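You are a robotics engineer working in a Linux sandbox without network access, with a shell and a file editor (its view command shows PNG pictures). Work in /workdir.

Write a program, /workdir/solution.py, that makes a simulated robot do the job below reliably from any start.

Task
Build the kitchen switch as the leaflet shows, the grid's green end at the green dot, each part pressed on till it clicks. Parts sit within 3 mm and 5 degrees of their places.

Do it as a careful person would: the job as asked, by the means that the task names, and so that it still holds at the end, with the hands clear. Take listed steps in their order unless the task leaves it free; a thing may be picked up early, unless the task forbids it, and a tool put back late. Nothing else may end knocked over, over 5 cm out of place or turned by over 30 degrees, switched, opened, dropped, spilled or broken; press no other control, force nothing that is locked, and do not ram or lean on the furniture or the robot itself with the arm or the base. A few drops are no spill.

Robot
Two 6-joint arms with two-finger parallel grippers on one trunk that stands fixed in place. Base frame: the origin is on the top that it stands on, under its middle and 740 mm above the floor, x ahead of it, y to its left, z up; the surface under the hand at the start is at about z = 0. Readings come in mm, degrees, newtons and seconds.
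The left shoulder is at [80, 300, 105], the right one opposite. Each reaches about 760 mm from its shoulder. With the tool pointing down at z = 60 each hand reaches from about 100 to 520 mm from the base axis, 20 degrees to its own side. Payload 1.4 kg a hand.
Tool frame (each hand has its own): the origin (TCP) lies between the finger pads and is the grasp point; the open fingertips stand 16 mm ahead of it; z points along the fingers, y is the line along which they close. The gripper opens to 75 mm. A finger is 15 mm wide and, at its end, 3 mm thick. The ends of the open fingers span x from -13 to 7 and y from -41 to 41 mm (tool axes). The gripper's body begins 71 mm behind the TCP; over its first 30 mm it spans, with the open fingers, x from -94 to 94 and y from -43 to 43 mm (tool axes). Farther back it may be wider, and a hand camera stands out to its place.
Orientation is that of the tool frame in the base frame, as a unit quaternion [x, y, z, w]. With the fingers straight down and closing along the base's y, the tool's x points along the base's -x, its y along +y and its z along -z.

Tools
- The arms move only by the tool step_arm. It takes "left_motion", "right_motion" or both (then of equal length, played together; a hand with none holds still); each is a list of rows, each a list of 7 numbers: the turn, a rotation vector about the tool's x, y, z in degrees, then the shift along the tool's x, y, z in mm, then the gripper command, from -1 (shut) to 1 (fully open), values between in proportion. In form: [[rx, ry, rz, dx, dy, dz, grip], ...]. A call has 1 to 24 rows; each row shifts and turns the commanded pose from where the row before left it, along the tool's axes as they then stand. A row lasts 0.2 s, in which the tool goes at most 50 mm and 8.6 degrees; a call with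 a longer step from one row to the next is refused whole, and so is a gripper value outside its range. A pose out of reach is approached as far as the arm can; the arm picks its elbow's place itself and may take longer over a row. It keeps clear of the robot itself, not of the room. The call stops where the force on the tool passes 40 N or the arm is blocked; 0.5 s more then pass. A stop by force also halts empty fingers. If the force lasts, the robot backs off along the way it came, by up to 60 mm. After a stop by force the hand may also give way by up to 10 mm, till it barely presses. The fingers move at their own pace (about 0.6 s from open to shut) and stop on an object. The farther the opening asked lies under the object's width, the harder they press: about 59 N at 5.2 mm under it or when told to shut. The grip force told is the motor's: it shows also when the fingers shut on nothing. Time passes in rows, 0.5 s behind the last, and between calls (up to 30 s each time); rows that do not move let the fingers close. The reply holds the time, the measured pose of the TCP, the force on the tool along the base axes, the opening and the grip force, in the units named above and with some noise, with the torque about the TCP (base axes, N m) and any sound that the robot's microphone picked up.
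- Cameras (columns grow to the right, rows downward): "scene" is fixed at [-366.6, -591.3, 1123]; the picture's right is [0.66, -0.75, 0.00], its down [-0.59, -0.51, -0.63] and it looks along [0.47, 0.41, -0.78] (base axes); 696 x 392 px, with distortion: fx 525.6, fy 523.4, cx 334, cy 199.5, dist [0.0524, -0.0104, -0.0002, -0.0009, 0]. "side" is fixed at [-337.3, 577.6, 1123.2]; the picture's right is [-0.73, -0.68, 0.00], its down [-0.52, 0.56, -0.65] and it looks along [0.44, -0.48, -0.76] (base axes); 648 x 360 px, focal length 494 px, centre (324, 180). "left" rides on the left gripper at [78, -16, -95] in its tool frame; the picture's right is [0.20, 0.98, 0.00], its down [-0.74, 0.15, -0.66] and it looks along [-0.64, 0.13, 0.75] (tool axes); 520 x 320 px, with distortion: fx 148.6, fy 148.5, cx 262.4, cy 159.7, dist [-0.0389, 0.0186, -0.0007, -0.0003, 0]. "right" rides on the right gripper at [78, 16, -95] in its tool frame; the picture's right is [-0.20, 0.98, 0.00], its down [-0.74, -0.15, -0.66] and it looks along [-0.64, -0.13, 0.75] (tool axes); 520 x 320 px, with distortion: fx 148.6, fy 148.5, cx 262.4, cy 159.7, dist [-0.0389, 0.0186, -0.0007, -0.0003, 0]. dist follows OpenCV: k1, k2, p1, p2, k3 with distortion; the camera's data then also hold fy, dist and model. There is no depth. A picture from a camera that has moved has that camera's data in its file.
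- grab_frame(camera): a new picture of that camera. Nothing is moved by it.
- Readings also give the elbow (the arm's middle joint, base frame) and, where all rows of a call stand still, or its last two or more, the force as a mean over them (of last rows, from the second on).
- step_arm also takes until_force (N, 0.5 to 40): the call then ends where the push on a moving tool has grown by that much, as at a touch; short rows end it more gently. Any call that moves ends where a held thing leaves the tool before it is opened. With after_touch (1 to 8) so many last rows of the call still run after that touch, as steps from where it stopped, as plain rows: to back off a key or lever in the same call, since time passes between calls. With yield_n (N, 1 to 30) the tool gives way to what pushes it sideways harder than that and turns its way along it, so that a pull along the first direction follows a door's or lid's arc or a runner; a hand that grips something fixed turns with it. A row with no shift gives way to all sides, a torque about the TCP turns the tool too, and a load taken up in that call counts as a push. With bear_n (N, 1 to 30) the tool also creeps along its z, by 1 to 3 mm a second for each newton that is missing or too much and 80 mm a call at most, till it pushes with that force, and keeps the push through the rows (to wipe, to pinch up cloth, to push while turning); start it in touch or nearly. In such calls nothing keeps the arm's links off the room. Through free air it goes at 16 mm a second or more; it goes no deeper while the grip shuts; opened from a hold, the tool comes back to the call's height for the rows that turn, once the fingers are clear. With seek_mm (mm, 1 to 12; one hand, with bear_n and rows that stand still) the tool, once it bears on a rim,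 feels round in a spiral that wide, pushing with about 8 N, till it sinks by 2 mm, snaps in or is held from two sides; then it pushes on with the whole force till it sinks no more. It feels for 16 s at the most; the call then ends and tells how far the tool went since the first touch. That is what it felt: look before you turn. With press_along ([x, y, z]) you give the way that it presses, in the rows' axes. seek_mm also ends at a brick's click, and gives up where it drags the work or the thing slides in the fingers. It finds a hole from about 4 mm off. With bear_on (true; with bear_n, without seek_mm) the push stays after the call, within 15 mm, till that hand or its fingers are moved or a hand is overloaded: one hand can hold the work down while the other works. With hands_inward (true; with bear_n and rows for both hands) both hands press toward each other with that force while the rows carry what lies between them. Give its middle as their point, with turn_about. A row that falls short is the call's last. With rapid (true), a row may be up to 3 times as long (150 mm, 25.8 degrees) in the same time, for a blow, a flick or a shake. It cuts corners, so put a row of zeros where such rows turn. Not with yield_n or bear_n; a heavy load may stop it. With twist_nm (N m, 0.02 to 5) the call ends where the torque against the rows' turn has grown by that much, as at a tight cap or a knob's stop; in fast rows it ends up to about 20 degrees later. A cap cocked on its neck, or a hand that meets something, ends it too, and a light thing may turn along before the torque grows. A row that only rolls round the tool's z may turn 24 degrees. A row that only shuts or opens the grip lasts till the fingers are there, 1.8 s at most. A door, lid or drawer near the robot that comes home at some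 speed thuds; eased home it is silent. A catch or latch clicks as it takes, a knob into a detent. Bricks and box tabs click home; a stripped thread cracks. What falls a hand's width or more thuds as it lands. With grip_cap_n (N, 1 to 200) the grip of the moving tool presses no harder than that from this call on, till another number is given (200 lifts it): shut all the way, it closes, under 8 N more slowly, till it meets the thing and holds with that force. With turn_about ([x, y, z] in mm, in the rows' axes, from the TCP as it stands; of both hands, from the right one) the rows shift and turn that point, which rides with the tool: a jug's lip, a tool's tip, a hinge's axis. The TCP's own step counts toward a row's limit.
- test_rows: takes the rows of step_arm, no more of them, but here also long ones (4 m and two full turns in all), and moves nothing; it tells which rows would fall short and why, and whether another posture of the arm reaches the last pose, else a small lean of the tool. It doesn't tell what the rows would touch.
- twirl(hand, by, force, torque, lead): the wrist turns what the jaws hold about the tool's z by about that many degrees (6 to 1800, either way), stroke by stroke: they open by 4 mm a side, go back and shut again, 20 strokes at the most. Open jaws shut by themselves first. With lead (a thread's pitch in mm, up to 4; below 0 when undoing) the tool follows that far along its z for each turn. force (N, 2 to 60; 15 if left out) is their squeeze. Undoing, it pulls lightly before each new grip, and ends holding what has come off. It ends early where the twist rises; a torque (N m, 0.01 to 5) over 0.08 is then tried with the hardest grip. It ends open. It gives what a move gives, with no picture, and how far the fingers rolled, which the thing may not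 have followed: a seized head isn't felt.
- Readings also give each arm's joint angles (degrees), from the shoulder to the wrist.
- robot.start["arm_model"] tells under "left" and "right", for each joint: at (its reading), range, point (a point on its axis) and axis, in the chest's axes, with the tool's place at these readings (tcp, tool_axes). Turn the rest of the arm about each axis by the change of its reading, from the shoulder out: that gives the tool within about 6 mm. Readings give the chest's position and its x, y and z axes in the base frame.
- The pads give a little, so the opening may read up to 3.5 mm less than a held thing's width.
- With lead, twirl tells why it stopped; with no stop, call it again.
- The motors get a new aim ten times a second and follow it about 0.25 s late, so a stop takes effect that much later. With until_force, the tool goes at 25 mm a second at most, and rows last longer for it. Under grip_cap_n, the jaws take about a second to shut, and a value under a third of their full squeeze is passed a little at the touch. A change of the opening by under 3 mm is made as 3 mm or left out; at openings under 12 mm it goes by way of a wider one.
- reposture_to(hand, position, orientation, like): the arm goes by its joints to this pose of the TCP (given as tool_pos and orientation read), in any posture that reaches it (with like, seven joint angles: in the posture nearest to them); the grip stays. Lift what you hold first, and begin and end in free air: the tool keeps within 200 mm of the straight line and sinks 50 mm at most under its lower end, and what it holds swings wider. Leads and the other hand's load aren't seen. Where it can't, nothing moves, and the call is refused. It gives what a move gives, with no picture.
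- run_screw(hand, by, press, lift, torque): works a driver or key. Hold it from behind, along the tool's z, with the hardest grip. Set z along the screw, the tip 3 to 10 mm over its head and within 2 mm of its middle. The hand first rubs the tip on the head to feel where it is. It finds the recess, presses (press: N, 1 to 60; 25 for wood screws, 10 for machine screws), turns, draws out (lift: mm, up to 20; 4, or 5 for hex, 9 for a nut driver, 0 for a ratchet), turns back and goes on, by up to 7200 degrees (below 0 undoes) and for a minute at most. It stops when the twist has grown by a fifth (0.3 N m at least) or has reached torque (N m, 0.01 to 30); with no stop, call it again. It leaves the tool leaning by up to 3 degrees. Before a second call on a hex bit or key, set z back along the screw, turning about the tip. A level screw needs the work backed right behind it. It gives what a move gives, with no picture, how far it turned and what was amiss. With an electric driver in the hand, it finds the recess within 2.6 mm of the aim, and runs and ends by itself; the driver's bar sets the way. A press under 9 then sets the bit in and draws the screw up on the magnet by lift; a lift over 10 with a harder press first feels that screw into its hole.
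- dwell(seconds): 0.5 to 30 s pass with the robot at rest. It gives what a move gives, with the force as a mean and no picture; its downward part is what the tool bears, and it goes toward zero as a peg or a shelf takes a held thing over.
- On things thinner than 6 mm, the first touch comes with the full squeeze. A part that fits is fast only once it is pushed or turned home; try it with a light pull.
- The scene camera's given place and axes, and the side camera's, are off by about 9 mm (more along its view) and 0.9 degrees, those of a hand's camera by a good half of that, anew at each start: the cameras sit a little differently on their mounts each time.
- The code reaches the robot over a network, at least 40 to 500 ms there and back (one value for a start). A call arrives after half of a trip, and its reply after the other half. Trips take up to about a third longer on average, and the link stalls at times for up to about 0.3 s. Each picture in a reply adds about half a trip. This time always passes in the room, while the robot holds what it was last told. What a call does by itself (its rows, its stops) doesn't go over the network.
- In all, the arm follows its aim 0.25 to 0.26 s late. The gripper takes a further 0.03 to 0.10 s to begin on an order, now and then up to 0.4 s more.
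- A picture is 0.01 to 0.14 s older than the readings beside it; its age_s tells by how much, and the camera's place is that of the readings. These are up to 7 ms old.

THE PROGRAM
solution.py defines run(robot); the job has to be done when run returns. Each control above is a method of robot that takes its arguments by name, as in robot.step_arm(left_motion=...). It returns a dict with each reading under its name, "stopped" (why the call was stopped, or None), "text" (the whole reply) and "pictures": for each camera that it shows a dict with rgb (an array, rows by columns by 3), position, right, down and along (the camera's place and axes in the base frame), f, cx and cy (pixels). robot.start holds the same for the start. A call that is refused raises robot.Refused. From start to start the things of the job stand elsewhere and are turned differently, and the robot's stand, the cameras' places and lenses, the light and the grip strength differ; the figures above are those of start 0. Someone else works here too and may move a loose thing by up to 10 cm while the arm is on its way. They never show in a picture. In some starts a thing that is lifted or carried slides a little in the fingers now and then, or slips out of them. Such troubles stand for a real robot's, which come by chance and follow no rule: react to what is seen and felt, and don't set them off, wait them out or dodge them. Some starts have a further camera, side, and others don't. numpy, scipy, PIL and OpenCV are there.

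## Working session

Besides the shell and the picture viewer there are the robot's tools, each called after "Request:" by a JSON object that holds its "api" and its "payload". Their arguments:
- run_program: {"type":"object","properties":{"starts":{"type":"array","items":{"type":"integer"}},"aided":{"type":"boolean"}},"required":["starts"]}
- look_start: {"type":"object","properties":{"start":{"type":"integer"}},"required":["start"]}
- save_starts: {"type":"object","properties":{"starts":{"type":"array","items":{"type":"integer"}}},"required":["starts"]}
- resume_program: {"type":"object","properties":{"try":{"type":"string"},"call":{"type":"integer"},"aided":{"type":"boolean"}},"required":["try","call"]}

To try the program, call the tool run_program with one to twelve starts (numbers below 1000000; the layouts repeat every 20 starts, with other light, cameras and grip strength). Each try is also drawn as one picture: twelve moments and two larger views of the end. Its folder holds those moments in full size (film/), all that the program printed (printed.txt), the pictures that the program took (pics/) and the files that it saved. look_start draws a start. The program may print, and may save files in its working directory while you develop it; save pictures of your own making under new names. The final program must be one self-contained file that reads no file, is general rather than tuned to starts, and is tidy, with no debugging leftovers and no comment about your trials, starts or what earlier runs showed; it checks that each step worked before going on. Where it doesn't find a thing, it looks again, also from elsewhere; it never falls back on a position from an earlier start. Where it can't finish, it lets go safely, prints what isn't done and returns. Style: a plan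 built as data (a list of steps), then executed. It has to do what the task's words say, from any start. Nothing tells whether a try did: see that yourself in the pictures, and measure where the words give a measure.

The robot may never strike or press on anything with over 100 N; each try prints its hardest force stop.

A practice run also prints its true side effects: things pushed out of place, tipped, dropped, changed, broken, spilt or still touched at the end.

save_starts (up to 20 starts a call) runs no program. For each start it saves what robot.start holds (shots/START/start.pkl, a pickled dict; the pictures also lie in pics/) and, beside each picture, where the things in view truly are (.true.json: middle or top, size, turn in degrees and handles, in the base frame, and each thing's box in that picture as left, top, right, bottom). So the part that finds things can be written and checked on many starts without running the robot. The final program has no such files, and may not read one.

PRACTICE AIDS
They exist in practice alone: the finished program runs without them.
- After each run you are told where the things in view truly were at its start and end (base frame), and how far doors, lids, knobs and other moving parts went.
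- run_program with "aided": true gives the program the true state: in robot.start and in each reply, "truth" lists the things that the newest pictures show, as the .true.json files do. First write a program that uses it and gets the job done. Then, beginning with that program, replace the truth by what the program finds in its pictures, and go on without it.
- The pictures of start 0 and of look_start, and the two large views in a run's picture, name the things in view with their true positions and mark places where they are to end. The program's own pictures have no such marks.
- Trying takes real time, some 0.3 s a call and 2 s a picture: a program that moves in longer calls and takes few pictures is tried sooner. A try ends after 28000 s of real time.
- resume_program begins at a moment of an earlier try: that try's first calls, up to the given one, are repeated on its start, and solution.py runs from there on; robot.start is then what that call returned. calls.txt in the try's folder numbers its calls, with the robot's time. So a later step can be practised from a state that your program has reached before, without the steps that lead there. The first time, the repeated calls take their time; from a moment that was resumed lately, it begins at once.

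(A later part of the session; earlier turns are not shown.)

Request:
{"api": "resume_program", "payload": {"try": "031_start20", "call": 729, "aided": true}}

```text
start 20: the program ran to its end; ended at 1706 s after 3 calls; force stops 0; side effects: grid carrier is still touched; picture: runs/033_start20/film.png
truly, at the start (base frame, mm): switch mounting block middle [295.0, -37.0, 23.0], turned -43.0 degrees; switch grid middle [424.0, 296.0, 17.0], turned -108.0 degrees; dimmer module middle [266.0, -375.0, 21.0], turned 112.0 degrees; black switch module middle [319.0, -360.0, 20.0], turned -7.0 degrees; red switch module middle [227.0, -316.0, 20.0], turned -164.0 degrees; fuse module middle [436.0, -293.0, 20.0], turned -44.0 degrees; switch cover plate middle [263.0, 181.0, 16.0], turned -4.0 degrees; fuse carrier middle [418.0, -340.0, 16.0], turned -111.0 degrees; dimmer knob middle [397.0, -390.0, 12.0], turned -150.0 degrees; switch module board middle [330.0, -280.0, 13.0], turned -90.0 degrees; switch frame board middle [340.0, 233.0, 9.0], turned -87.0 degrees; switch leaflet middle [583.0, -17.0, 133.0], turned -91.0 degrees
truly, at the end (base frame, mm): switch mounting block middle [295.0, -37.0, 23.0], turned -43.0 degrees; switch grid middle [295.0, -37.0, 47.0], turned -42.0 degrees; dimmer module middle [268.0, -12.0, 53.0], turned 138.0 degrees; black switch module middle [286.0, -29.0, 49.0], turned -43.0 degrees; red switch module middle [304.0, -45.0, 49.0], turned 137.0 degrees; fuse module middle [322.0, -62.0, 48.0], turned 137.0 degrees; switch cover plate middle [295.0, -37.0, 52.0], turned -42.0 degrees; fuse carrier middle [324.0, -63.0, 77.0], turned 139.0 degrees; dimmer knob middle [397.0, -390.0, 12.0],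 turned -150.0 degrees; switch module board middle [330.0, -280.0, 13.0], turned -90.0 degrees; switch leaflet middle [583.0, -17.0, 133.0], turned -91.0 degrees; switch frame board middle [340.0, 233.0, 9.0], turned -87.0 degrees
right [319.1, -65.9, 87.4] [-1.9, -0.8, 4.4] 1688.3
['t: 1705.1', 'the right tool went since the first touch: [-0.1, 0.9, -1.1]'] [319.9, -65.7, 84.5] [-3.0, 4.3, 10.0]
[320.1, -65.6, 84.5] [-1.7, 4.3, 9.9]
[('switch cover plate', [295.0, -37.0, 52.0], -42.0, 0), ('fuse carrier', [324.0, -63.0, 77.0], 139.0, 17)]
```

```bash
cd /workdir
dev/n 031 30 192 290 "slip\?|land|descend|push [0-9]|block|true-est" | cut -c1-120| sed -E 's/lead.*//'; echo; dev/n 031 35 347 425 "slip\?|land|push [0-9]|block|true-est" | cut -c1-120| sed -E 's/lead.*//'
```

```text
 192 recognised grid 0.39 (([345.16, -72.69, 46.45]), 0)
 192 HOME? grid 0.39 0.6 -0.1 0.4 True 1
 192 STEP fit dimmer
 202 recognised dimmer 0.27 (([383.96, -427.67, 19.57]), 82)
 202 HOME? dimmer 0.27 339.0 -33.4 81.6 False 0
 202 plan 4.50 r-25(z1 o46) r+0(z45 o46) r+44(z45 o46) r-41(z29 o46)
 206 spot 0.48 1.00 [-0.11 -0.68 -0.41 -0.22 0.13 0.53]
 211 spot 0.51 1.00 [0.62 -1.07 -0.38 -0.45 0.43 0.45]
 211 miss [-1.72 -0.5 0.99]
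 212 opening 29.2 29.7
 214 grasp 0.56 0.95 [-0.02 -0.1 0.22 -0.24 -0.17 0.08] 29.2
 214 plan 3.49 r-23(z46 o46) r+0(z45 o46) r+44(z45 o46) r-41(z29 o46)
 216 grasp 0.47 0.95 [-0.38 -0. 0.25 -0.23 0.38 0.13] 28.9
 217 put down [0.36 0.66 -0.68 0.09 0.62 0.31] 0.3234970151055876
 229 recognised dimmer 0.47 (([301.85, -163.69, 57.89]), 86)
 229 HOME? dimmer 0.47 69.1 4.9 112.8 False 0
 229 plan 2.65 r+43(z46 o46) r-41(z29 o46)
 232 spot 0.35 1.00 [-0.12 -0.84 -0.06 0.26 -0.66 0.37]
 237 spot 0.39 1.00 [-1.31 -1.21 0.45 0.46 0.07 0.14]
 237 miss [1.72 0.89 0.14]
 238 opening 29.4 29.7
 240 grasp 0.44 0.80 [-0.1 -0.28 -0.09 -1.25 0.11 -0.52] 29.4
 240 plan 1.87 r+38(z82 o46) r-42(z29 o46)
 243 grasp 0.37 0.80 [-0.17 -0.02 -0.29 -1.01 -0.87 -0.42] 29.4
 249 peck 0.0 0.0 [-1.72 -1.76 15.4 0.2 -1.88 0.52] 
 250 slid [-0.99 -0.42 7.99 -0.24 0.6 -0.19] 
 257 stands 0.41 0.80 [-1.41 0.31 9.86 0.54 -0.93 0.6]
 262 touch [1.07 0.05 -8.15 0.33 -1.55 -0.75] 
 266 >> heard: snap
 267 pressed [0.09 0.17 -1.47 0.3 -0.88 -0.76]
 279 recognised dimmer 0.26 (([337.34, -80.91, 30.84]), 172)
 279 HOME? dimmer 0.26 25.6 -22.1 172.5 True 1
 279 TROUBLE there is no way to take the dimmer
 279 STEP fit dimmer
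 288 recognised dimmer 0.28 (([316.52, -95.98, 53.71]), 2)
 288 HOME? dimmer 0.28 0.5 0.6 1.6 True 1
 288 STEP fit black switch

 347 recognised black switch 0.27 (([297.63, 69.29, 48.94]), 3)
 347 HOME? black switch 0.27 0.7 -0.0 3.2 True 1
 347 STEP fit red switch
 357 recognised red switch 0.37 (([206.84, -153.81, 19.05]), 114)
 357 HOME? red switch 0.37 220.7 -35.6 132.4 False 0
 357 plan 4.53 r-47(z2 o57) r+65(z45 o57) r-14(z45 o46) r-14(z29 o46)
 361 spot 0.49 1.00 [-0.76 0.7 0.87 0.28 0.19 0.36]
 363 descend [0.07 -0.28 -0.06 0.55 0.79 -0.03] 
 364 spot 0.39 1.00 [-0.54 0.87 1.19 0.74 0.94 0.26]
 364 miss [0.72 -1.74 -3.12]
 369 descend [-0.16 0.06 -0.59 0.08 1.29 -0.19] 
 370 spot 0.34 1.00 [-1.19 0.46 0.8 0.14 0.88 0.66]
 370 miss [3.45 2.15 -5.11]
 374 descend [-0. 0.26 -0.03 -0.05 -0.03 -0.09] 
 375 spot 0.33 1.00 [-0.59 0.8 1.02 -0.04 0.15 0.66]
 375 miss [-1.11 -0.73 -0.98]
 376 opening 34.3 29.7
 378 TROUBLE the red switch wasn't caught well
 378 STEP fit red switch
 388 recognised red switch 0.33 (([201.49, -149. , 20.78]), 180)
 388 HOME? red switch 0.33 217.3 -36.2 179.8 False 0
 388 shove left 100.0 5.86671875414564
 398 descend [0.21 -0.51 1.65 0.55 0.07 0.02] 
 413 recognised red switch 0.37 (([203.61, -108.04, 20.86]), 180)
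 413 HOME? red switch 0.37 180.4 -36.2 179.6 False 0
 413 plan 5.43 r-45(z1 o44) r+48(z45 o44) r+36(z45 o46) r-50(z29 o46)
 417 spot 0.50 1.00 [0.49 -0.72 0.56 1.09 0.9 1.58]
 419 descend [0.26 0.08 0. -0.03 0.02 -0.05] 
 420 spot 0.44 1.00 [0.78 -0.12 0.27 0.81 1.4 1.65]
 420 miss [0.13 0.6 0.55]
 421 MOVED fuse carrier [229.0, -106.0, 16.0] [233.0, -104.0, 16.0] -16.0 -21.0
 421 opening 27.5 28.1
 423 grasp 0.46 0.82 [-0.37 -0.05 -0.11 -0.53 1.88 0.1] 27.5
 423 plan 4.18 r-52(z46 o44) r+45(z45 o44) r+36(z45 o46) r-50(z29 o46)
```

```bash
cd /workdir; dev/n 031 20 372 440 "slip\?|land|descend|push [0-9]|true-est" | cut -c1-120| sed -E 's/lead.*//'; echo; dev/n 031 39 296 316 "slip\?|land|descend|push [0-9]|true-est" | cut -c1-120| sed -E 's/lead.*//'; dev/n 031 33 296 312 | cut -c1-120 | grep -v land
```

```text
 372 refind block 0.48 [-0.53 0.06 -0.19 -0.03 -0.16 -0.04]
 372 recognised black switch 0.41 (([285.35, -28.26, 49.]), 2)
 372 HOME? black switch 0.41 0.1 0.0 1.6 True 1
 372 STEP fit red switch
 382 recognised red switch 0.32 (([227.88, -317.05, 21.41]), 86)
 382 HOME? red switch 0.32 280.5 -31.3 102.1 False 0
 382 plan 3.15 r+28(z10 o46) r-57(z9 o46) r+0(z9 o46) r+0(z29 o46)
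 385 spot 0.40 1.00 [-0.01 1.13 -0.31 -0.06 0.07 -3.2]
 389 spot 0.46 1.00 [-0.49 0.77 0.53 0.27 1.73 -0.67]
 389 miss [0.41 0.71 -0.36]
 390 opening 29.1 29.7
 392 grasp 0.49 0.90 [0.43 0.38 -0.69 0.68 -3.77 0.39] 29.1
 392 plan 2.62 r+14(z50 o46) r-60(z9 o46) r+0(z9 o46) r+0(z29 o46)
 395 grasp 0.39 0.90 [0.13 0.47 -0.67 0.15 -3.32 -0.21] 29.1
 396 put down [-6.06 1.09 1.61 0.8 2.65 -0.13] 1.6061601843523547
 410 recognised red switch 0.10 None
 410 TROUBLE the red switch is no longer where it was
 410 STEP fit red switch
 427 refind board 0.40 [-0.11 0.28 0.03 0.05 -0.12 0.01]
 427 recognised red switch 0.10 None

 296 spot 0.47 1.00 [0.02 0.96 -0.05 0.28 1.03 0.09]
 299 spot 0.36 1.00 [0.07 0.95 -0.08 0.55 0.48 0.1]
 299 miss [-0.32 1.07 0.53]
 300 opening 29.4 29.7
 302 grasp 0.31 0.57 [0.21 -0.12 -0.2 -0.07 -0.8 -0.33] 29.4
 302 plan 2.45 r-45(z56 o57) r+50(z9 o57) r-14(z9 o46) r-14(z29 o46)
 305 grasp 0.34 0.59 [0.26 0.08 0.48 -0.08 0.6 -0.06] 29.4
 307 put down [-3.57 1.36 0.91 2.28 3.28 0.13] 0.9031795786754984
 309 MOVED red switch module [434.0, -142.0, 20.0] [438.0, -143.0, 20.0] 42.0 41.0
 313 MOVED dimmer knob [321.0, -243.0, 17.0] [309.0, -163.0, 17.0] 133.0 131.0
 314 MOVED dimmer knob [309.0, -163.0, 17.0] [308.0, -155.0, 17.0] 131.0 131.0
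 304 refind block 0.35 [-0.82 0.2 -0.01 -0.23 0.06 -0.18]
 304 recognised dimmer 0.28 (([292.75, 57.89, 53.78]), 1)
 304 HOME? dimmer 0.28 0.7 0.7 0.9 True 1
 304 STEP fit black switch
 307 MOVED red switch module [315.0, -181.0, 20.0] [396.0, -168.0, 20.0] -66.0 -65.0
```

```bash
cd /workdir; wc -l src/*.py; cat src/s13_fit.py
```

```text
   101 src/s10_parts.py
   243 src/s11_plan.py
   180 src/s12_scout.py
   364 src/s13_fit.py
    56 src/s14_job.py
   158 src/s1_geo.py
   129 src/s2_solid.py
    87 src/s3_models.py
   142 src/s4_view.py
   122 src/s5_search.py
   373 src/s6_arm.py
   158 src/s7_room.py
   128 src/s8_calib.py
   116 src/s9_survey.py
  2357 total
from s12_scout import *  # DEV


# ------------------------------------------------------------------------------- handling

HOVER, SHOVE = 28.0, 30.0
GRIPPED, SLID = spread(1, 0.4, 1, 0.7, 1.5, 0.7), spread(4, 0.8, 4, 2, 12, 2)
PECKS = [(0, 0), (0, 0)] + [(r * np.cos(a), r * np.sin(a)) for r, a in zip(np.linspace(0.9, 1.5, 4), np.arange(4) * 2.4)]
PRESSING_FORCES = range(8, 51, 6)
PRYING_GRASPS = side_grasps(48.1, (9, -6.7, 8), (0,))
PRYING_ROLLS = [(roll, -5) for roll in (0, 3, 6, 9, 12, 15, 18, 22, 28, 36)]
PRYING_LIFT = [(36, 12), (18, 20), (0, 28), (0, 45)]


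def footprint(shape, low):
    """The corners of a shape's outline, at a height."""
    x, y, _ = shape.size / 2
    return np.array([(a * x, b * y, low) for a in (-1, 1) for b in (-1, 1)])


def held_above(arm, place):
    """How far a held part is above a place."""
    return (arm.tool @ arm.grasp)[2, 3] - place[2, 3]


class Fitter:
    """Takes parts, carries them, sets them in and presses them home."""

    def __init__(self, room, scout):
        self.room, self.scout, self.barred = room, scout, []
        self.taken_from, self.known_grasp, self.sound_grasp = None, None, True
        self.presses = self.old_clicks = 0

    @property
    def clicked(self):
        """Whether the part in work has clicked."""
        return self.room.clicks > self.old_clicks

    def fit(self, part):
        """Brings a part to its seat, by way of as many rests as it takes."""
        for arm in self.room.arms:
            self.room.back_off(arm)
        for _ in range(16):
            holders = [arm for arm in self.room.arms if arm.held is part]
            if holders:
                self.carry(*holders)
                continue
            self.open_hands()
            self.scout.inspect(part)
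            if self.is_home(part):
                self.scout.add_to_block(part)
                self.barred, self.presses, self.old_clicks = [], 0, self.room.clicks
                return
            if part.in_place(self.scout.block, part.pose) and (self.presses < 2 or self.clicked):
                self.press(part)
            elif self.scout.wedged(part):
                self.pry(part)
            else:
                self.take(part)
        raise Trouble(f"the {part.name} didn't get to its place")

    def is_home(self, part):
        """A part is home if it has clicked and is seen on its seat, or if it lies flush and no press moves it."""
        aside, above, angle = part.off_seat(self.scout.block, part.pose)
        note("  HOME?", part.name, "%.2f %.1f %.1f %.1f" % (part.merit, aside, above, angle), self.clicked, self.presses)  # DEV
        if self.clicked:
            return aside < 3 and abs(above) < 3 and angle < 5 or self.presses > 2 and part.in_place(self.scout.block, part.pose)
        if self.presses >= 2 and aside < 1.5 and abs(above) < 1 and angle < 4:
            print(f"the {part.name} lies flush, but no click was heard")
            return True
        return False

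    def open_hands(self):
        for arm in self.room.arms:
            if arm.opening < 25:
                arm.set_opening(40)

    def plan(self, part):
        planner = Planner(self.room, self.scout.block, part, self.barred, self.sound_grasp)
        leg = planner.first_leg()
        note("  plan %.2f" % planner.best[0], *["%s%+d(z%d o%d)" % (planner.holds[c][0].name[0], angle_between((planner.poses[r] @ planner.holds[c][1].pose)[:3, 2], -UP) * np.sign((planner.poses[r] @ planner.holds[c][1].pose)[2, 0] + 1e-4), apply(planner.poses[r], part.shape.corners)[:, 2].min() + .5, planner.holds[c][1].opening) for r, c in planner.best[1]])  # DEV
        return leg

    def hover(self, arm, tool, height):
        goal = arm.joints_for(tool)
        if arm.leeway(goal) < 1:
            raise NoWay(f"the {arm.name} arm can't reach that far")
        self.room.make_room_for(arm)
        self.room.travel(arm, arm.raised(goal, height))

    def spot(self, part, pose, views):
        """Corrects a lying part's pose by the views of the hand that is about to take it."""
        others = self.scout.blockers(part)
        fit = Fit(part.shape, part.pose, views, spread(1, 1, 1, 1.2, 1.2, 1.2), NEAR[1:], others, pose, VIEW_SLACK * 4)
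        note("   spot %.2f %.2f" % (fit.score, fit.matches[0].share), untwist(inv(pose) @ fit.pose, part.shape.middle))  # DEV
        shot("spot", views[-1:], [(part.shape, fit.pose)])  # DEV
        if fit.score < 0.08 or part.shape.mismatch(pose, fit.pose) > 7:
            raise Trouble(f"the {part.name} isn't seen where it should be")
        part.pose = fit.pose

    def reach(self, arm, part, grasp):
        """Lowers the open fingers round a part."""
        pose = part.pose
        self.hover(arm, pose @ grasp.pose, 45)
        above = arm.look()
        self.spot(part, pose, [above])
        pads = np.array([FINGERTIPS + (0, y, z) for y in (-25, 25) for z in (0, -20)])
        allowed = np.maximum((2.4, 2.4, 1.8), 3.5 * np.abs(grasp.pose[:3, 1]))
        for attempt in range(3):
            arm.descend(arm.line_up(arm.joints_for(part.pose @ grasp.pose), pads, 1.0), 1.0)
            self.spot(part, pose, [above, arm.look()])
            miss = apply(inv(part.pose) @ arm.tool, FINGERTIPS) - apply(grasp.pose, FINGERTIPS)
            note("   miss", miss)  # DEV
            if (np.abs(miss) < allowed * (1 + attempt / 4)).all():
                return
            arm.lift(40)
            if np.linalg.norm(miss) > 7:
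                break
        raise Trouble(f"the fingers didn't get round the {part.name}")

    def grip(self, arm, part, grasp):
        self.barred.append((arm, part.pose @ grasp.pose))
        arm.set_opening(grasp.opening)
        self.reach(arm, part, grasp)
        slip = untwist(inv(arm.tool) @ part.pose @ grasp.pose) * (1, 0, 1, 0, 1, 0)
        arm.set_opening(0)
        note("   opening", arm.opening, grasp.width)  # DEV
        if not -4.5 < arm.opening - grasp.width < 1.5:
            arm.set_opening(grasp.opening)
            arm.lift(45)
            raise Trouble(f"the {part.name} wasn't caught well")
        arm.held, arm.held_width, arm.loose_opening = part, arm.opening, grasp.opening
        arm.grasp = self.known_grasp = twist(slip) @ inv(grasp.pose)
        self.taken_from, self.sound_grasp, self.presses, part.offered = part.pose, True, 0, False

    def take(self, part):
        try:
            arm, part.pose, grasp, _, _ = self.plan(part)
        except NoWay:
            self.shove(part)
            return
        self.grip(arm, part, grasp)
        arm.lift(45)
        self.check_grasp(arm, arm.look())
        self.barred.pop()

    def shove(self, part):
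        """Pushes a part that can't be taken where it lies toward open ground, with the shut fingers."""
        def stroke(arm, heading, roll):
            behind = ((corners - foot) @ heading[:3, 0]).min() - 9
            return [arm.joints_for(shift(*foot) @ heading @ shift(behind + x, 0, 4) @ roll @ DOWNWARD @ shift(*-FINGERTIPS))
                    for x in np.linspace(0, SHOVE + 5, 5)]

        def ease(arm, heading, roll):
            path, way = stroke(arm, heading, roll), heading[:, 0] * SHOVE
            if min(self.room.gauge(arm, 0)(path[0]), *map(self.room.gauge(arm, 0, others), path)) < 1.5:
                return -np.inf
            gaps = [gap_to(body + way * share, *thing) for share in (0.3, 0.6, 1) for thing in others]
            fall = foot[2] - support_heights(corners + way[:3], others).min()
            return 2 * min(gaps) + min(gaps[-len(others):]) - 2 * fall + 0.2 * min(map(arm.leeway, path))

        corners, others = apply(part.pose, part.shape.hull.corners), self.room.obstacles([part])
        foot, body = np.r_[part.middle[:2], corners[:, 2].min()], lifted_outline(part.shape, part.pose)
        best = max(itertools.product(self.room.arms, yaws(0, 360, 20), yaws(90, 271, 90)), key=lambda option: ease(*option))
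        if ease(*best) == -np.inf:
            raise NoWay(f"there is no way to take the {part.name}")
        arm, path = best[0], stroke(*best)
        note("  shove", arm.name, bearing(best[1][:, 0]), ease(*best))  # DEV
        self.hover(arm, arm.tool_at(path[0]), 40)
        arm.set_opening(0)
        arm.descend(arm.line_up(path[0], [FINGERTIPS], 1.0), 1.0)
        arm.follow(path[1:], 6, free=False)
        arm.follow([path[-2]], 6, free=False)
        arm.lift(45)
        part.pose = shift(*best[1][:3, 0] * SHOVE) @ part.pose

    def pry(self, grid):
        """Takes the grid out from between the ribs by rolling it toward the board's long side, which holds the board down."""
        def way(arm, grasp, stages=PRYING_ROLLS + PRYING_LIFT):
            side = np.sign((inv(grid.pose) @ board.pose)[1, 3])
            return [arm.joints_for(shift(0, 0, height) @ grid.pose @ twist(np.array([0, 0, 0, -side * roll, 0, 0]), (0, 26 * side, -8)) @ grasp)
                    for roll, height in stages]

        def ease(arm, grasp):
            path, clearance = way(arm, grasp.pose), self.room.gauge(arm, grasp.opening, self.room.obstacles([grid, board]))
            return min(*map(arm.leeway, path), *(3 * clearance(joints) for joints in path), 20) - grasp.cost

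        board = self.scout.frame_board
        arm, grasp = max(itertools.product(self.room.arms, PRYING_GRASPS), key=lambda pair: ease(*pair))
        note("  pry", arm.name, ease(arm, grasp))  # DEV
        if ease(arm, grasp) < -8:
            raise NoWay("there is no room to pry the grid loose")
        self.grip(arm, grid, grasp)
        for stages in [[stage] for stage in PRYING_ROLLS] + [PRYING_LIFT]:
            path = [joints for joints in way(arm, inv(arm.grasp), stages) if arm.leeway(joints) > 1.5]
            if path:
                arm.follow(path, 7, free=False)
            note("   pry", stages[0], arm.force)  # DEV
        view = arm.look()
        self.check_grasp(arm, view)
        if self.scout.board_follows(grid, self.taken_from, view):
            self.put_down(arm, self.taken_from)
            raise Trouble("the board came along with the grid")
        self.barred.pop()

    def check_grasp(self, arm, view):
        """Measures how the part sits in the fingers, where it may have slid."""
        part, guess = arm.held, view.tool @ self.known_grasp
        self.known_before = self.known_grasp  # DEV
        axes = np.kron(np.eye(2), self.known_grasp[:3, :3])
        fit = Fit(part.shape, guess, [view], axes.T @ GRIPPED @ axes, NEAR[2:], slack=RIGID)
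        slid = max((Fit(part.shape, shift(0, 0, -drop) @ guess, [view], axes.T @ SLID @ axes, NEAR, centre=guess, slack=RIGID)
                    for drop in (0, 4, 8)), key=lambda fit: fit.score)
        note("   slip? %.2f" % slid.score, untwist(inv(guess) @ slid.pose, part.shape.middle))  # DEV
        note("   grasp %.2f %.2f" % (fit.score, fit.matches[0].share), untwist(inv(guess) @ fit.pose, part.shape.middle), arm.opening)  # DEV
        if slid.score > 1.25 * fit.score + 0.05:
            fit, self.known_grasp = slid, inv(view.tool) @ slid.pose
            note("   SLID")  # DEV
        shot("grasp", [view], [(part.shape, fit.pose)])  # DEV
        arm.grasp, part.pose = inv(view.tool) @ fit.pose, fit.pose
        if part.shape is KNOB and bore_vote([view], part.pose) < -1:
            arm.grasp = self.known_grasp = arm.grasp @ END_OVER_END
            self.taken_from, part.pose = self.taken_from @ END_OVER_END, part.pose @ END_OVER_END
            raise Trouble("the knob is held upside down")

    def let_go(self, arm):
        part = arm.held
        arm.relax()
        part.pose, arm.held = arm.tool @ arm.grasp, None
        arm.set_opening(arm.loose_opening)
        arm.lift(45)

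    def carry(self, arm):
        try:
            leg = self.plan(arm.held)
        except NoWay:
            self.barred += [(arm, self.taken_from @ inv(arm.grasp))] * 2
            self.put_down(arm, self.taken_from)
            raise
        self.barred.append((arm, leg.stop @ inv(arm.grasp)))
        if leg.final:
            self.set_in(arm, inv(self.scout.block.pose) @ leg.stop)
        else:
            self.put_down(arm, leg.stop)
            self.barred.pop()

    def put_down(self, arm, rest):
        part = arm.held
        self.hover(arm, rest @ inv(arm.grasp), 35)
        self.check_grasp(arm, arm.look())
        goal = arm.line_up(arm.joints_for(rest @ inv(arm.grasp)), apply(arm.grasp, footprint(part.shape, 0)), 2.0)
        arm.lower(arm.raised(goal, -5))
        note("   put down", untwist(inv(rest) @ arm.tool @ arm.grasp, part.shape.middle), (arm.tool @ arm.grasp)[2, 3] - rest[2, 3])  # DEV
        if held_above(arm, rest) > 8 and rest is not self.taken_from:
            raise Trouble(f"something is in the way of putting the {part.name} down")
        self.let_go(arm)

    def peck(self, arm, seat, offset):
        """Lowers the held part onto what takes it; returns its seat as seen and how far above that it stops."""
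        part, view = arm.held, arm.look()
        self.check_grasp(arm, view)
        seat = self.scout.block_in(view, [(part.shape, part.pose)]) @ seat
        goal = arm.joints_for(shift(*offset, part.entry) @ seat @ inv(arm.grasp))
        if arm.leeway(goal) < 1:
            raise NoWay(f"the {arm.name} arm can't reach that far")
        foot = footprint(part.shape, part.shape.corners[:, 2].min())
        arm.lower(arm.raised(arm.line_up(goal, apply(arm.grasp, foot), 0.5), -min(part.entry + 4, 12)))
        note("   peck %.1f %.1f" % offset, untwist(inv(seat) @ arm.tool @ arm.grasp), "lead", arm.aim - arm.joints)  # DEV
        if held_above(arm, seat) > part.depth:
            self.coax(arm, seat, apply(arm.tool @ arm.grasp, foot.mean(0)))
        return seat, held_above(arm, seat)

    def coax(self, arm, seat, foot):
        """Pushes the held part lightly. If only its foot is in, it may sit askew in the fingers: it is rocked till it sinks."""
        part, tool = arm.held, arm.tool
        for angle in np.array([0, 1, -1]) * min(80 / part.shape.radius, 5):
            rocked = twist(np.r_[0, 0, 0, angle * tool[:3, 1]], foot) @ tool
            if angle:
                if held_above(arm, seat) > part.entry - 1.5 or arm.leeway(arm.joints_for(rocked)) < 3:
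                    continue
                arm.follow([arm.joints_for(rocked)], 8, free=False)
            self.push(arm, foot, (3, 6))
            note("   pushed %.0f" % angle, untwist(inv(seat) @ arm.tool @ arm.grasp))  # DEV
            if held_above(arm, seat) < part.depth or self.clicked:
                arm.grasp = inv(rocked) @ tool @ arm.grasp
                return

    def set_in(self, arm, place):
        part, arm.held.offered = arm.held, True
        self.hover(arm, self.scout.block.pose @ shift(0, 0, part.entry) @ place @ inv(arm.grasp), HOVER)
        for offset in PECKS:
            seat, above = self.peck(arm, place, offset)
            if above < part.depth or self.clicked:
                break
            arm.lift(HOVER * 0.6)
        else:
            self.sound_grasp = False
            raise Trouble(f"the {part.name} doesn't go in")
        if above > 3 and not self.clicked:
            line = [arm.joints_for(shift(0, 0, height) @ seat @ inv(arm.grasp)) for height in np.linspace(above, 0, 5)[1:]]
            if min(map(arm.leeway, line)) > 1:
                arm.follow(line, 5, free=False)
            note("   slid", untwist(inv(seat) @ arm.tool @ arm.grasp), "lead", arm.aim - arm.joints)  # DEV
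            self.push(arm, apply(seat, (0, 0, 5)), (6,))
        self.let_go(arm)
        if not self.clicked:
            self.press(part)

    def push(self, arm, point, forces):
        """Pushes harder and harder till there is a new click."""
        base, clicks = arm.joints, self.room.clicks
        for force in forces:
            if arm.bear(base, point, force)["stopped"] or self.room.clicks > clicks:
                break
            note("    push", force, arm.tool[:3, 3], arm.force)  # DEV
        arm.relax()

    def pressing_hand(self, part):
        """The arm and the tool's pose on the block that suit best to press a part."""
        def ease(arm, tool):
            tool = self.scout.block.pose @ tool
            joints = arm.joints_for(tool)
            if arm.leeway(joints) < 3:
                return -99
            leeway = min(arm.leeway(joints), arm.leeway(arm.strained(joints, apply(tool, FINGERTIPS), 40)) + 5)
            clearance = self.room.gauge(arm, opening, self.room.obstacles([part, self.scout.block]))(joints)
            return min(leeway, 15) + min(clearance, 10) + 2 * (not arm.parked) - 0.4 * angle_between(tool[:3, 2], -UP)

        opening, top = part.tips
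        tools = [part.seat @ shift(0, 0, top) @ yaw @ turn(0, lean, 0) @ DOWNWARD @ shift(*-FINGERTIPS)
                 for yaw in yaws(0, 360, 45 if part.shape is KNOB else 180) for lean in (0, 8, -8, 16, -16)]
        return max(itertools.product(self.room.arms, tools), key=lambda pair: ease(*pair))

    def press(self, part):
        """Presses a part that stands in its place home with the fingertips."""
        block, (arm, tool) = self.scout.block, self.pressing_hand(part)
        self.hover(arm, block.pose @ tool, HOVER + part.entry / 2)
        arm.set_opening(part.tips[0])
        view = arm.look()
        seen = self.scout.block_in(view, [(part.shape, part.pose)])
        guesses = [seen @ shift(0, 0, height) @ part.seat for height in np.arange(1, part.entry, 5)]
        fit = max((Fit(part.shape, guess, [view], spread(1, 1, 3, 3, 3, 2), NEAR[1:], [(block.shape, shift(0, 0, -1.5) @ seen)],
                       slack=RIGID) for guess in guesses), key=lambda fit: fit.score)
        note("   stands %.2f %.2f" % (fit.score, fit.matches[0].share), untwist(inv(seen @ part.seat) @ fit.pose))  # DEV
        shot("stands", [view], [(part.shape, fit.pose)])  # DEV
        if fit.score < 0.1 and not self.presses:
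            self.presses += 1
            raise Trouble(f"the {part.name} isn't seen in its place")
        self.presses += 1
        goal = arm.line_up(arm.joints_for(shift(0, 0, 2) @ seen @ tool), FINGERTIPS + np.array([(0, -15, 0), (0, 15, 0)]), 0.9)
        arm.lower(arm.raised(goal, -4))
        note("   touch", untwist(inv(seen @ tool) @ arm.tool, FINGERTIPS), "lead", arm.aim - arm.joints)  # DEV
        self.push(arm, apply(arm.tool, FINGERTIPS), PRESSING_FORCES)
        note("   pressed", untwist(inv(seen @ tool) @ arm.tool, FINGERTIPS))  # DEV
        arm.lift(45)
        part.pose = block.pose @ part.seat

    def clear_hands(self):
        """Puts back what a hand still holds and takes both hands away from the work."""
        for arm in sorted(self.room.arms, key=lambda arm: arm.parked):
            self.room.back_off(arm)
            if arm.held:
                self.put_down(arm, self.taken_from)
            self.room.park(arm)
```

```bash
cd /workdir; cat src/s14_job.py; cat src/s10_parts.py
```

```text
from s13_fit import *  # DEV


# -------------------------------------------------------------------------------- the job

Step = namedtuple("Step", "action subject attempts")
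PLAN = [Step("survey", "table", 4),
        Step("fit", "grid", 10),
        Step("fit", "dimmer", 10),
        Step("fit", "black switch", 10),
        Step("fit", "red switch", 10),
        Step("fit", "fuse module", 10),
        Step("fit", "cover", 10),
        Step("fit", "fuse carrier", 10),
        Step("fit", "knob", 10)]
LAST_STEP = Step("clear", "hands", 4)


class Job:
    """Carries out the steps of the plan."""

    def __init__(self, robot):
        self.robot, self.room = robot, Room([Arm(robot, name) for name in SIDES])
        self.parts = {part.name: part for part in make_parts()}
        self.scout = Scout(robot, self.room, list(self.parts.values()))
        self.fitter = Fitter(self.room, self.scout)

    def survey(self, _):
        self.scout.map_room()

    def fit(self, name):
        self.fitter.fit(self.parts[name])

    def clear(self, _):
        self.fitter.clear_hands()

    def attempt(self, step):
        """Tells whether the step worked in one of its attempts."""
        for _ in range(step.attempts):
            note("STEP", step.action, step.subject)  # DEV
            try:
                getattr(self, step.action)(step.subject)
                return True
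            except Exception as trouble:
                if not isinstance(trouble, Trouble): import traceback; print(traceback.format_exc(limit=-3))  # DEV
                print(f"{step.action} {step.subject}: {trouble}")
                note("TROUBLE", trouble)  # DEV
        return False


def run(robot):
    job = Job(robot)
    undone = list(itertools.dropwhile(job.attempt, PLAN))
    if not job.attempt(LAST_STEP):
        undone.append(LAST_STEP)
    print("Not done: " + ", ".join(f"{step.action} {step.subject}" for step in undone) if undone else "Done.")
from s9_survey import *  # DEV


# ---------------------------------------------------------------------------- recognising

RESTING = spread(5, 5, 5, 14, 14, 14)
LEAST_MERIT = 0.12
END_OVER_END = twist(np.array([0, 0, 0, 180, 0, 0]), KNOB.middle)


def resting(shape, attitude, support):
    """The pose in which a shape with this attitude has its middle over the origin and touches the support."""
    x, y, _ = apply(attitude, shape.middle)
    return shift(-x, -y, support - apply(attitude, shape.corners)[:, 2].min()) @ attitude


def support_heights(points, things):
    """The height of what lies under each of some points."""
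    above = np.column_stack([points[:, :2], np.full(len(points), 300.0)])
    heights = np.zeros(len(points))
    for shape, pose in things:
        reach = shape.crossings(apply(inv(pose), above), apply(inv(pose), above * (1, 1, 0))).min(1)
        heights = np.maximum(heights, 300 * (1 - reach))
    return heights


def collide(shape, pose, other_shape, other_pose):
    core = np.vstack([shape.hull.corners * k + shape.middle * (1 - k) for k in (0.3, 0.7)])
    bulk = other_shape if other_shape.radius > 100 else other_shape.hull
    return (bulk.gaps(apply(inv(other_pose) @ pose, core)).min(1) < 0).mean() > 0.2


def best_views(views, shape, pose, count, others=()):
    """The views that show most of a shape."""
    return sorted(views, key=lambda view: -Match(view, shape, pose, 3, others).weight.sum())[:count]


def search_poses(part, supports):
    step = 15 if part.shape.radius < 40 else 6
    poses = []
    for attitude, support in itertools.product(part.attitudes, supports):
        folds = len(part.shape.symmetries) if abs(attitude[2, 2]) > 0.999 else 1
        poses += [yaw @ resting(part.shape, attitude, support) for yaw in yaws(0, 360 / folds, step)]
    return poses


def bore_vote(views, pose):
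    """Above zero where the views show the knob's bore at its foot or none at its top, below zero the other way round."""
    circle = np.array([(np.cos(a), np.sin(a), 0) for a in np.arange(8) * np.pi / 4])
    vote = 0.0
    for view, (sign, height) in itertools.product(views, ((1, 0), (-1, KNOB.size[2]))):
        local = inv(view.pose) @ pose @ shift(0, 0, height)
        facing, spots = sign * unit(local[:3, 3]) @ local[:3, 2], apply(local, np.vstack([1.2 * circle, 6.5 * circle]))
        if facing > 0.5 and view.shows(spots[:8]).all():
            light = view.colours(view.pixels(spots)[None])[0].mean(1)
            vote += sign * facing ** 2 * np.clip((0.9 - light[:8].mean() / np.median(light[8:])) / 0.1, -1, 2)
            note("    bore", sign, "%.2f %.2f" % (facing, light[:8].mean() / np.median(light[8:])))  # DEV
    return vote


class Sight:
    """A part's best fit from a guess and from some guesses that lean, and its merit by edges and paints."""

    def __init__(self, part, guess, views, others=(), tries=0):
        shape, self.part, self.views = part.shape, part, views
        leans = np.random.default_rng(1).normal(size=(tries, 6)) * (1.5, 1.5, 1.5, *[min(250 / shape.radius, 18)] * 3)
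        fit = max((Fit(shape, guess @ twist(x, shape.middle), views, RESTING, NEAR[:-1], others, guess)
                   for x in [np.zeros(6), *leans]), key=lambda fit: fit.score)
        self.pose = fit.pose
        lowest = apply(fit.pose, shape.corners)[:, 2].min()
        shown = ramp(np.median([match.share for match in fit.matches]), 0.05, 0.3)
        self.merit = fit.score * (0.2 + 0.8 * paint_score(views, shape, fit.pose, others)) * shown * (lowest > -5)


def recognise(parts, evidence, supports, others, block):
    """Gives their poses to those of some parts that the evidence shows, the surest first."""
    def free(part, pose):
        corners = apply(pose, part.shape.hull.corners)
        afloat = corners[:, 2].min() > 30 and corners[:, 2].min() > support_heights(corners, others).max() + 30
        return part.in_place(block, pose) or not (afloat or any(collide(part.shape, pose, *other) for other in others))

    others, sights = list(others), []
    for part in parts:
        found = evidence.search(part.shape, search_poses(part, supports), 6, lambda pose: free(part, pose))
        guesses = [pose for _, pose in found]
        if part.offered:
            guesses += [block.pose @ shift(0, 0, height) @ part.seat for height in np.arange(0, part.entry, 5)]
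        if part.pose is not None:
            guesses.append(part.pose)
            part.lose()
        sights += [Sight(part, pose, best_views(evidence.views, part.shape, pose, 5, others), others) for pose in guesses]
    while sights:
        part = max(sights, key=lambda sight: sight.merit).part
        rivals = sorted((sight for sight in sights if sight.part is part), key=lambda sight: -sight.merit)[:3]
        best = max((Sight(part, rival.pose, rival.views, others, 4) for rival in rivals if rival.merit >= rivals[0].merit / 3),
                   key=lambda sight: sight.merit * free(part, sight.pose))
        part.merit = best.merit  # DEV
        if best.merit > LEAST_MERIT and free(part, best.pose):
            part.pose = best.pose
            others.append((part.shape, part.pose))
        sights = [sight for sight in sights if sight.part is not part and free(sight.part, sight.pose)]
```

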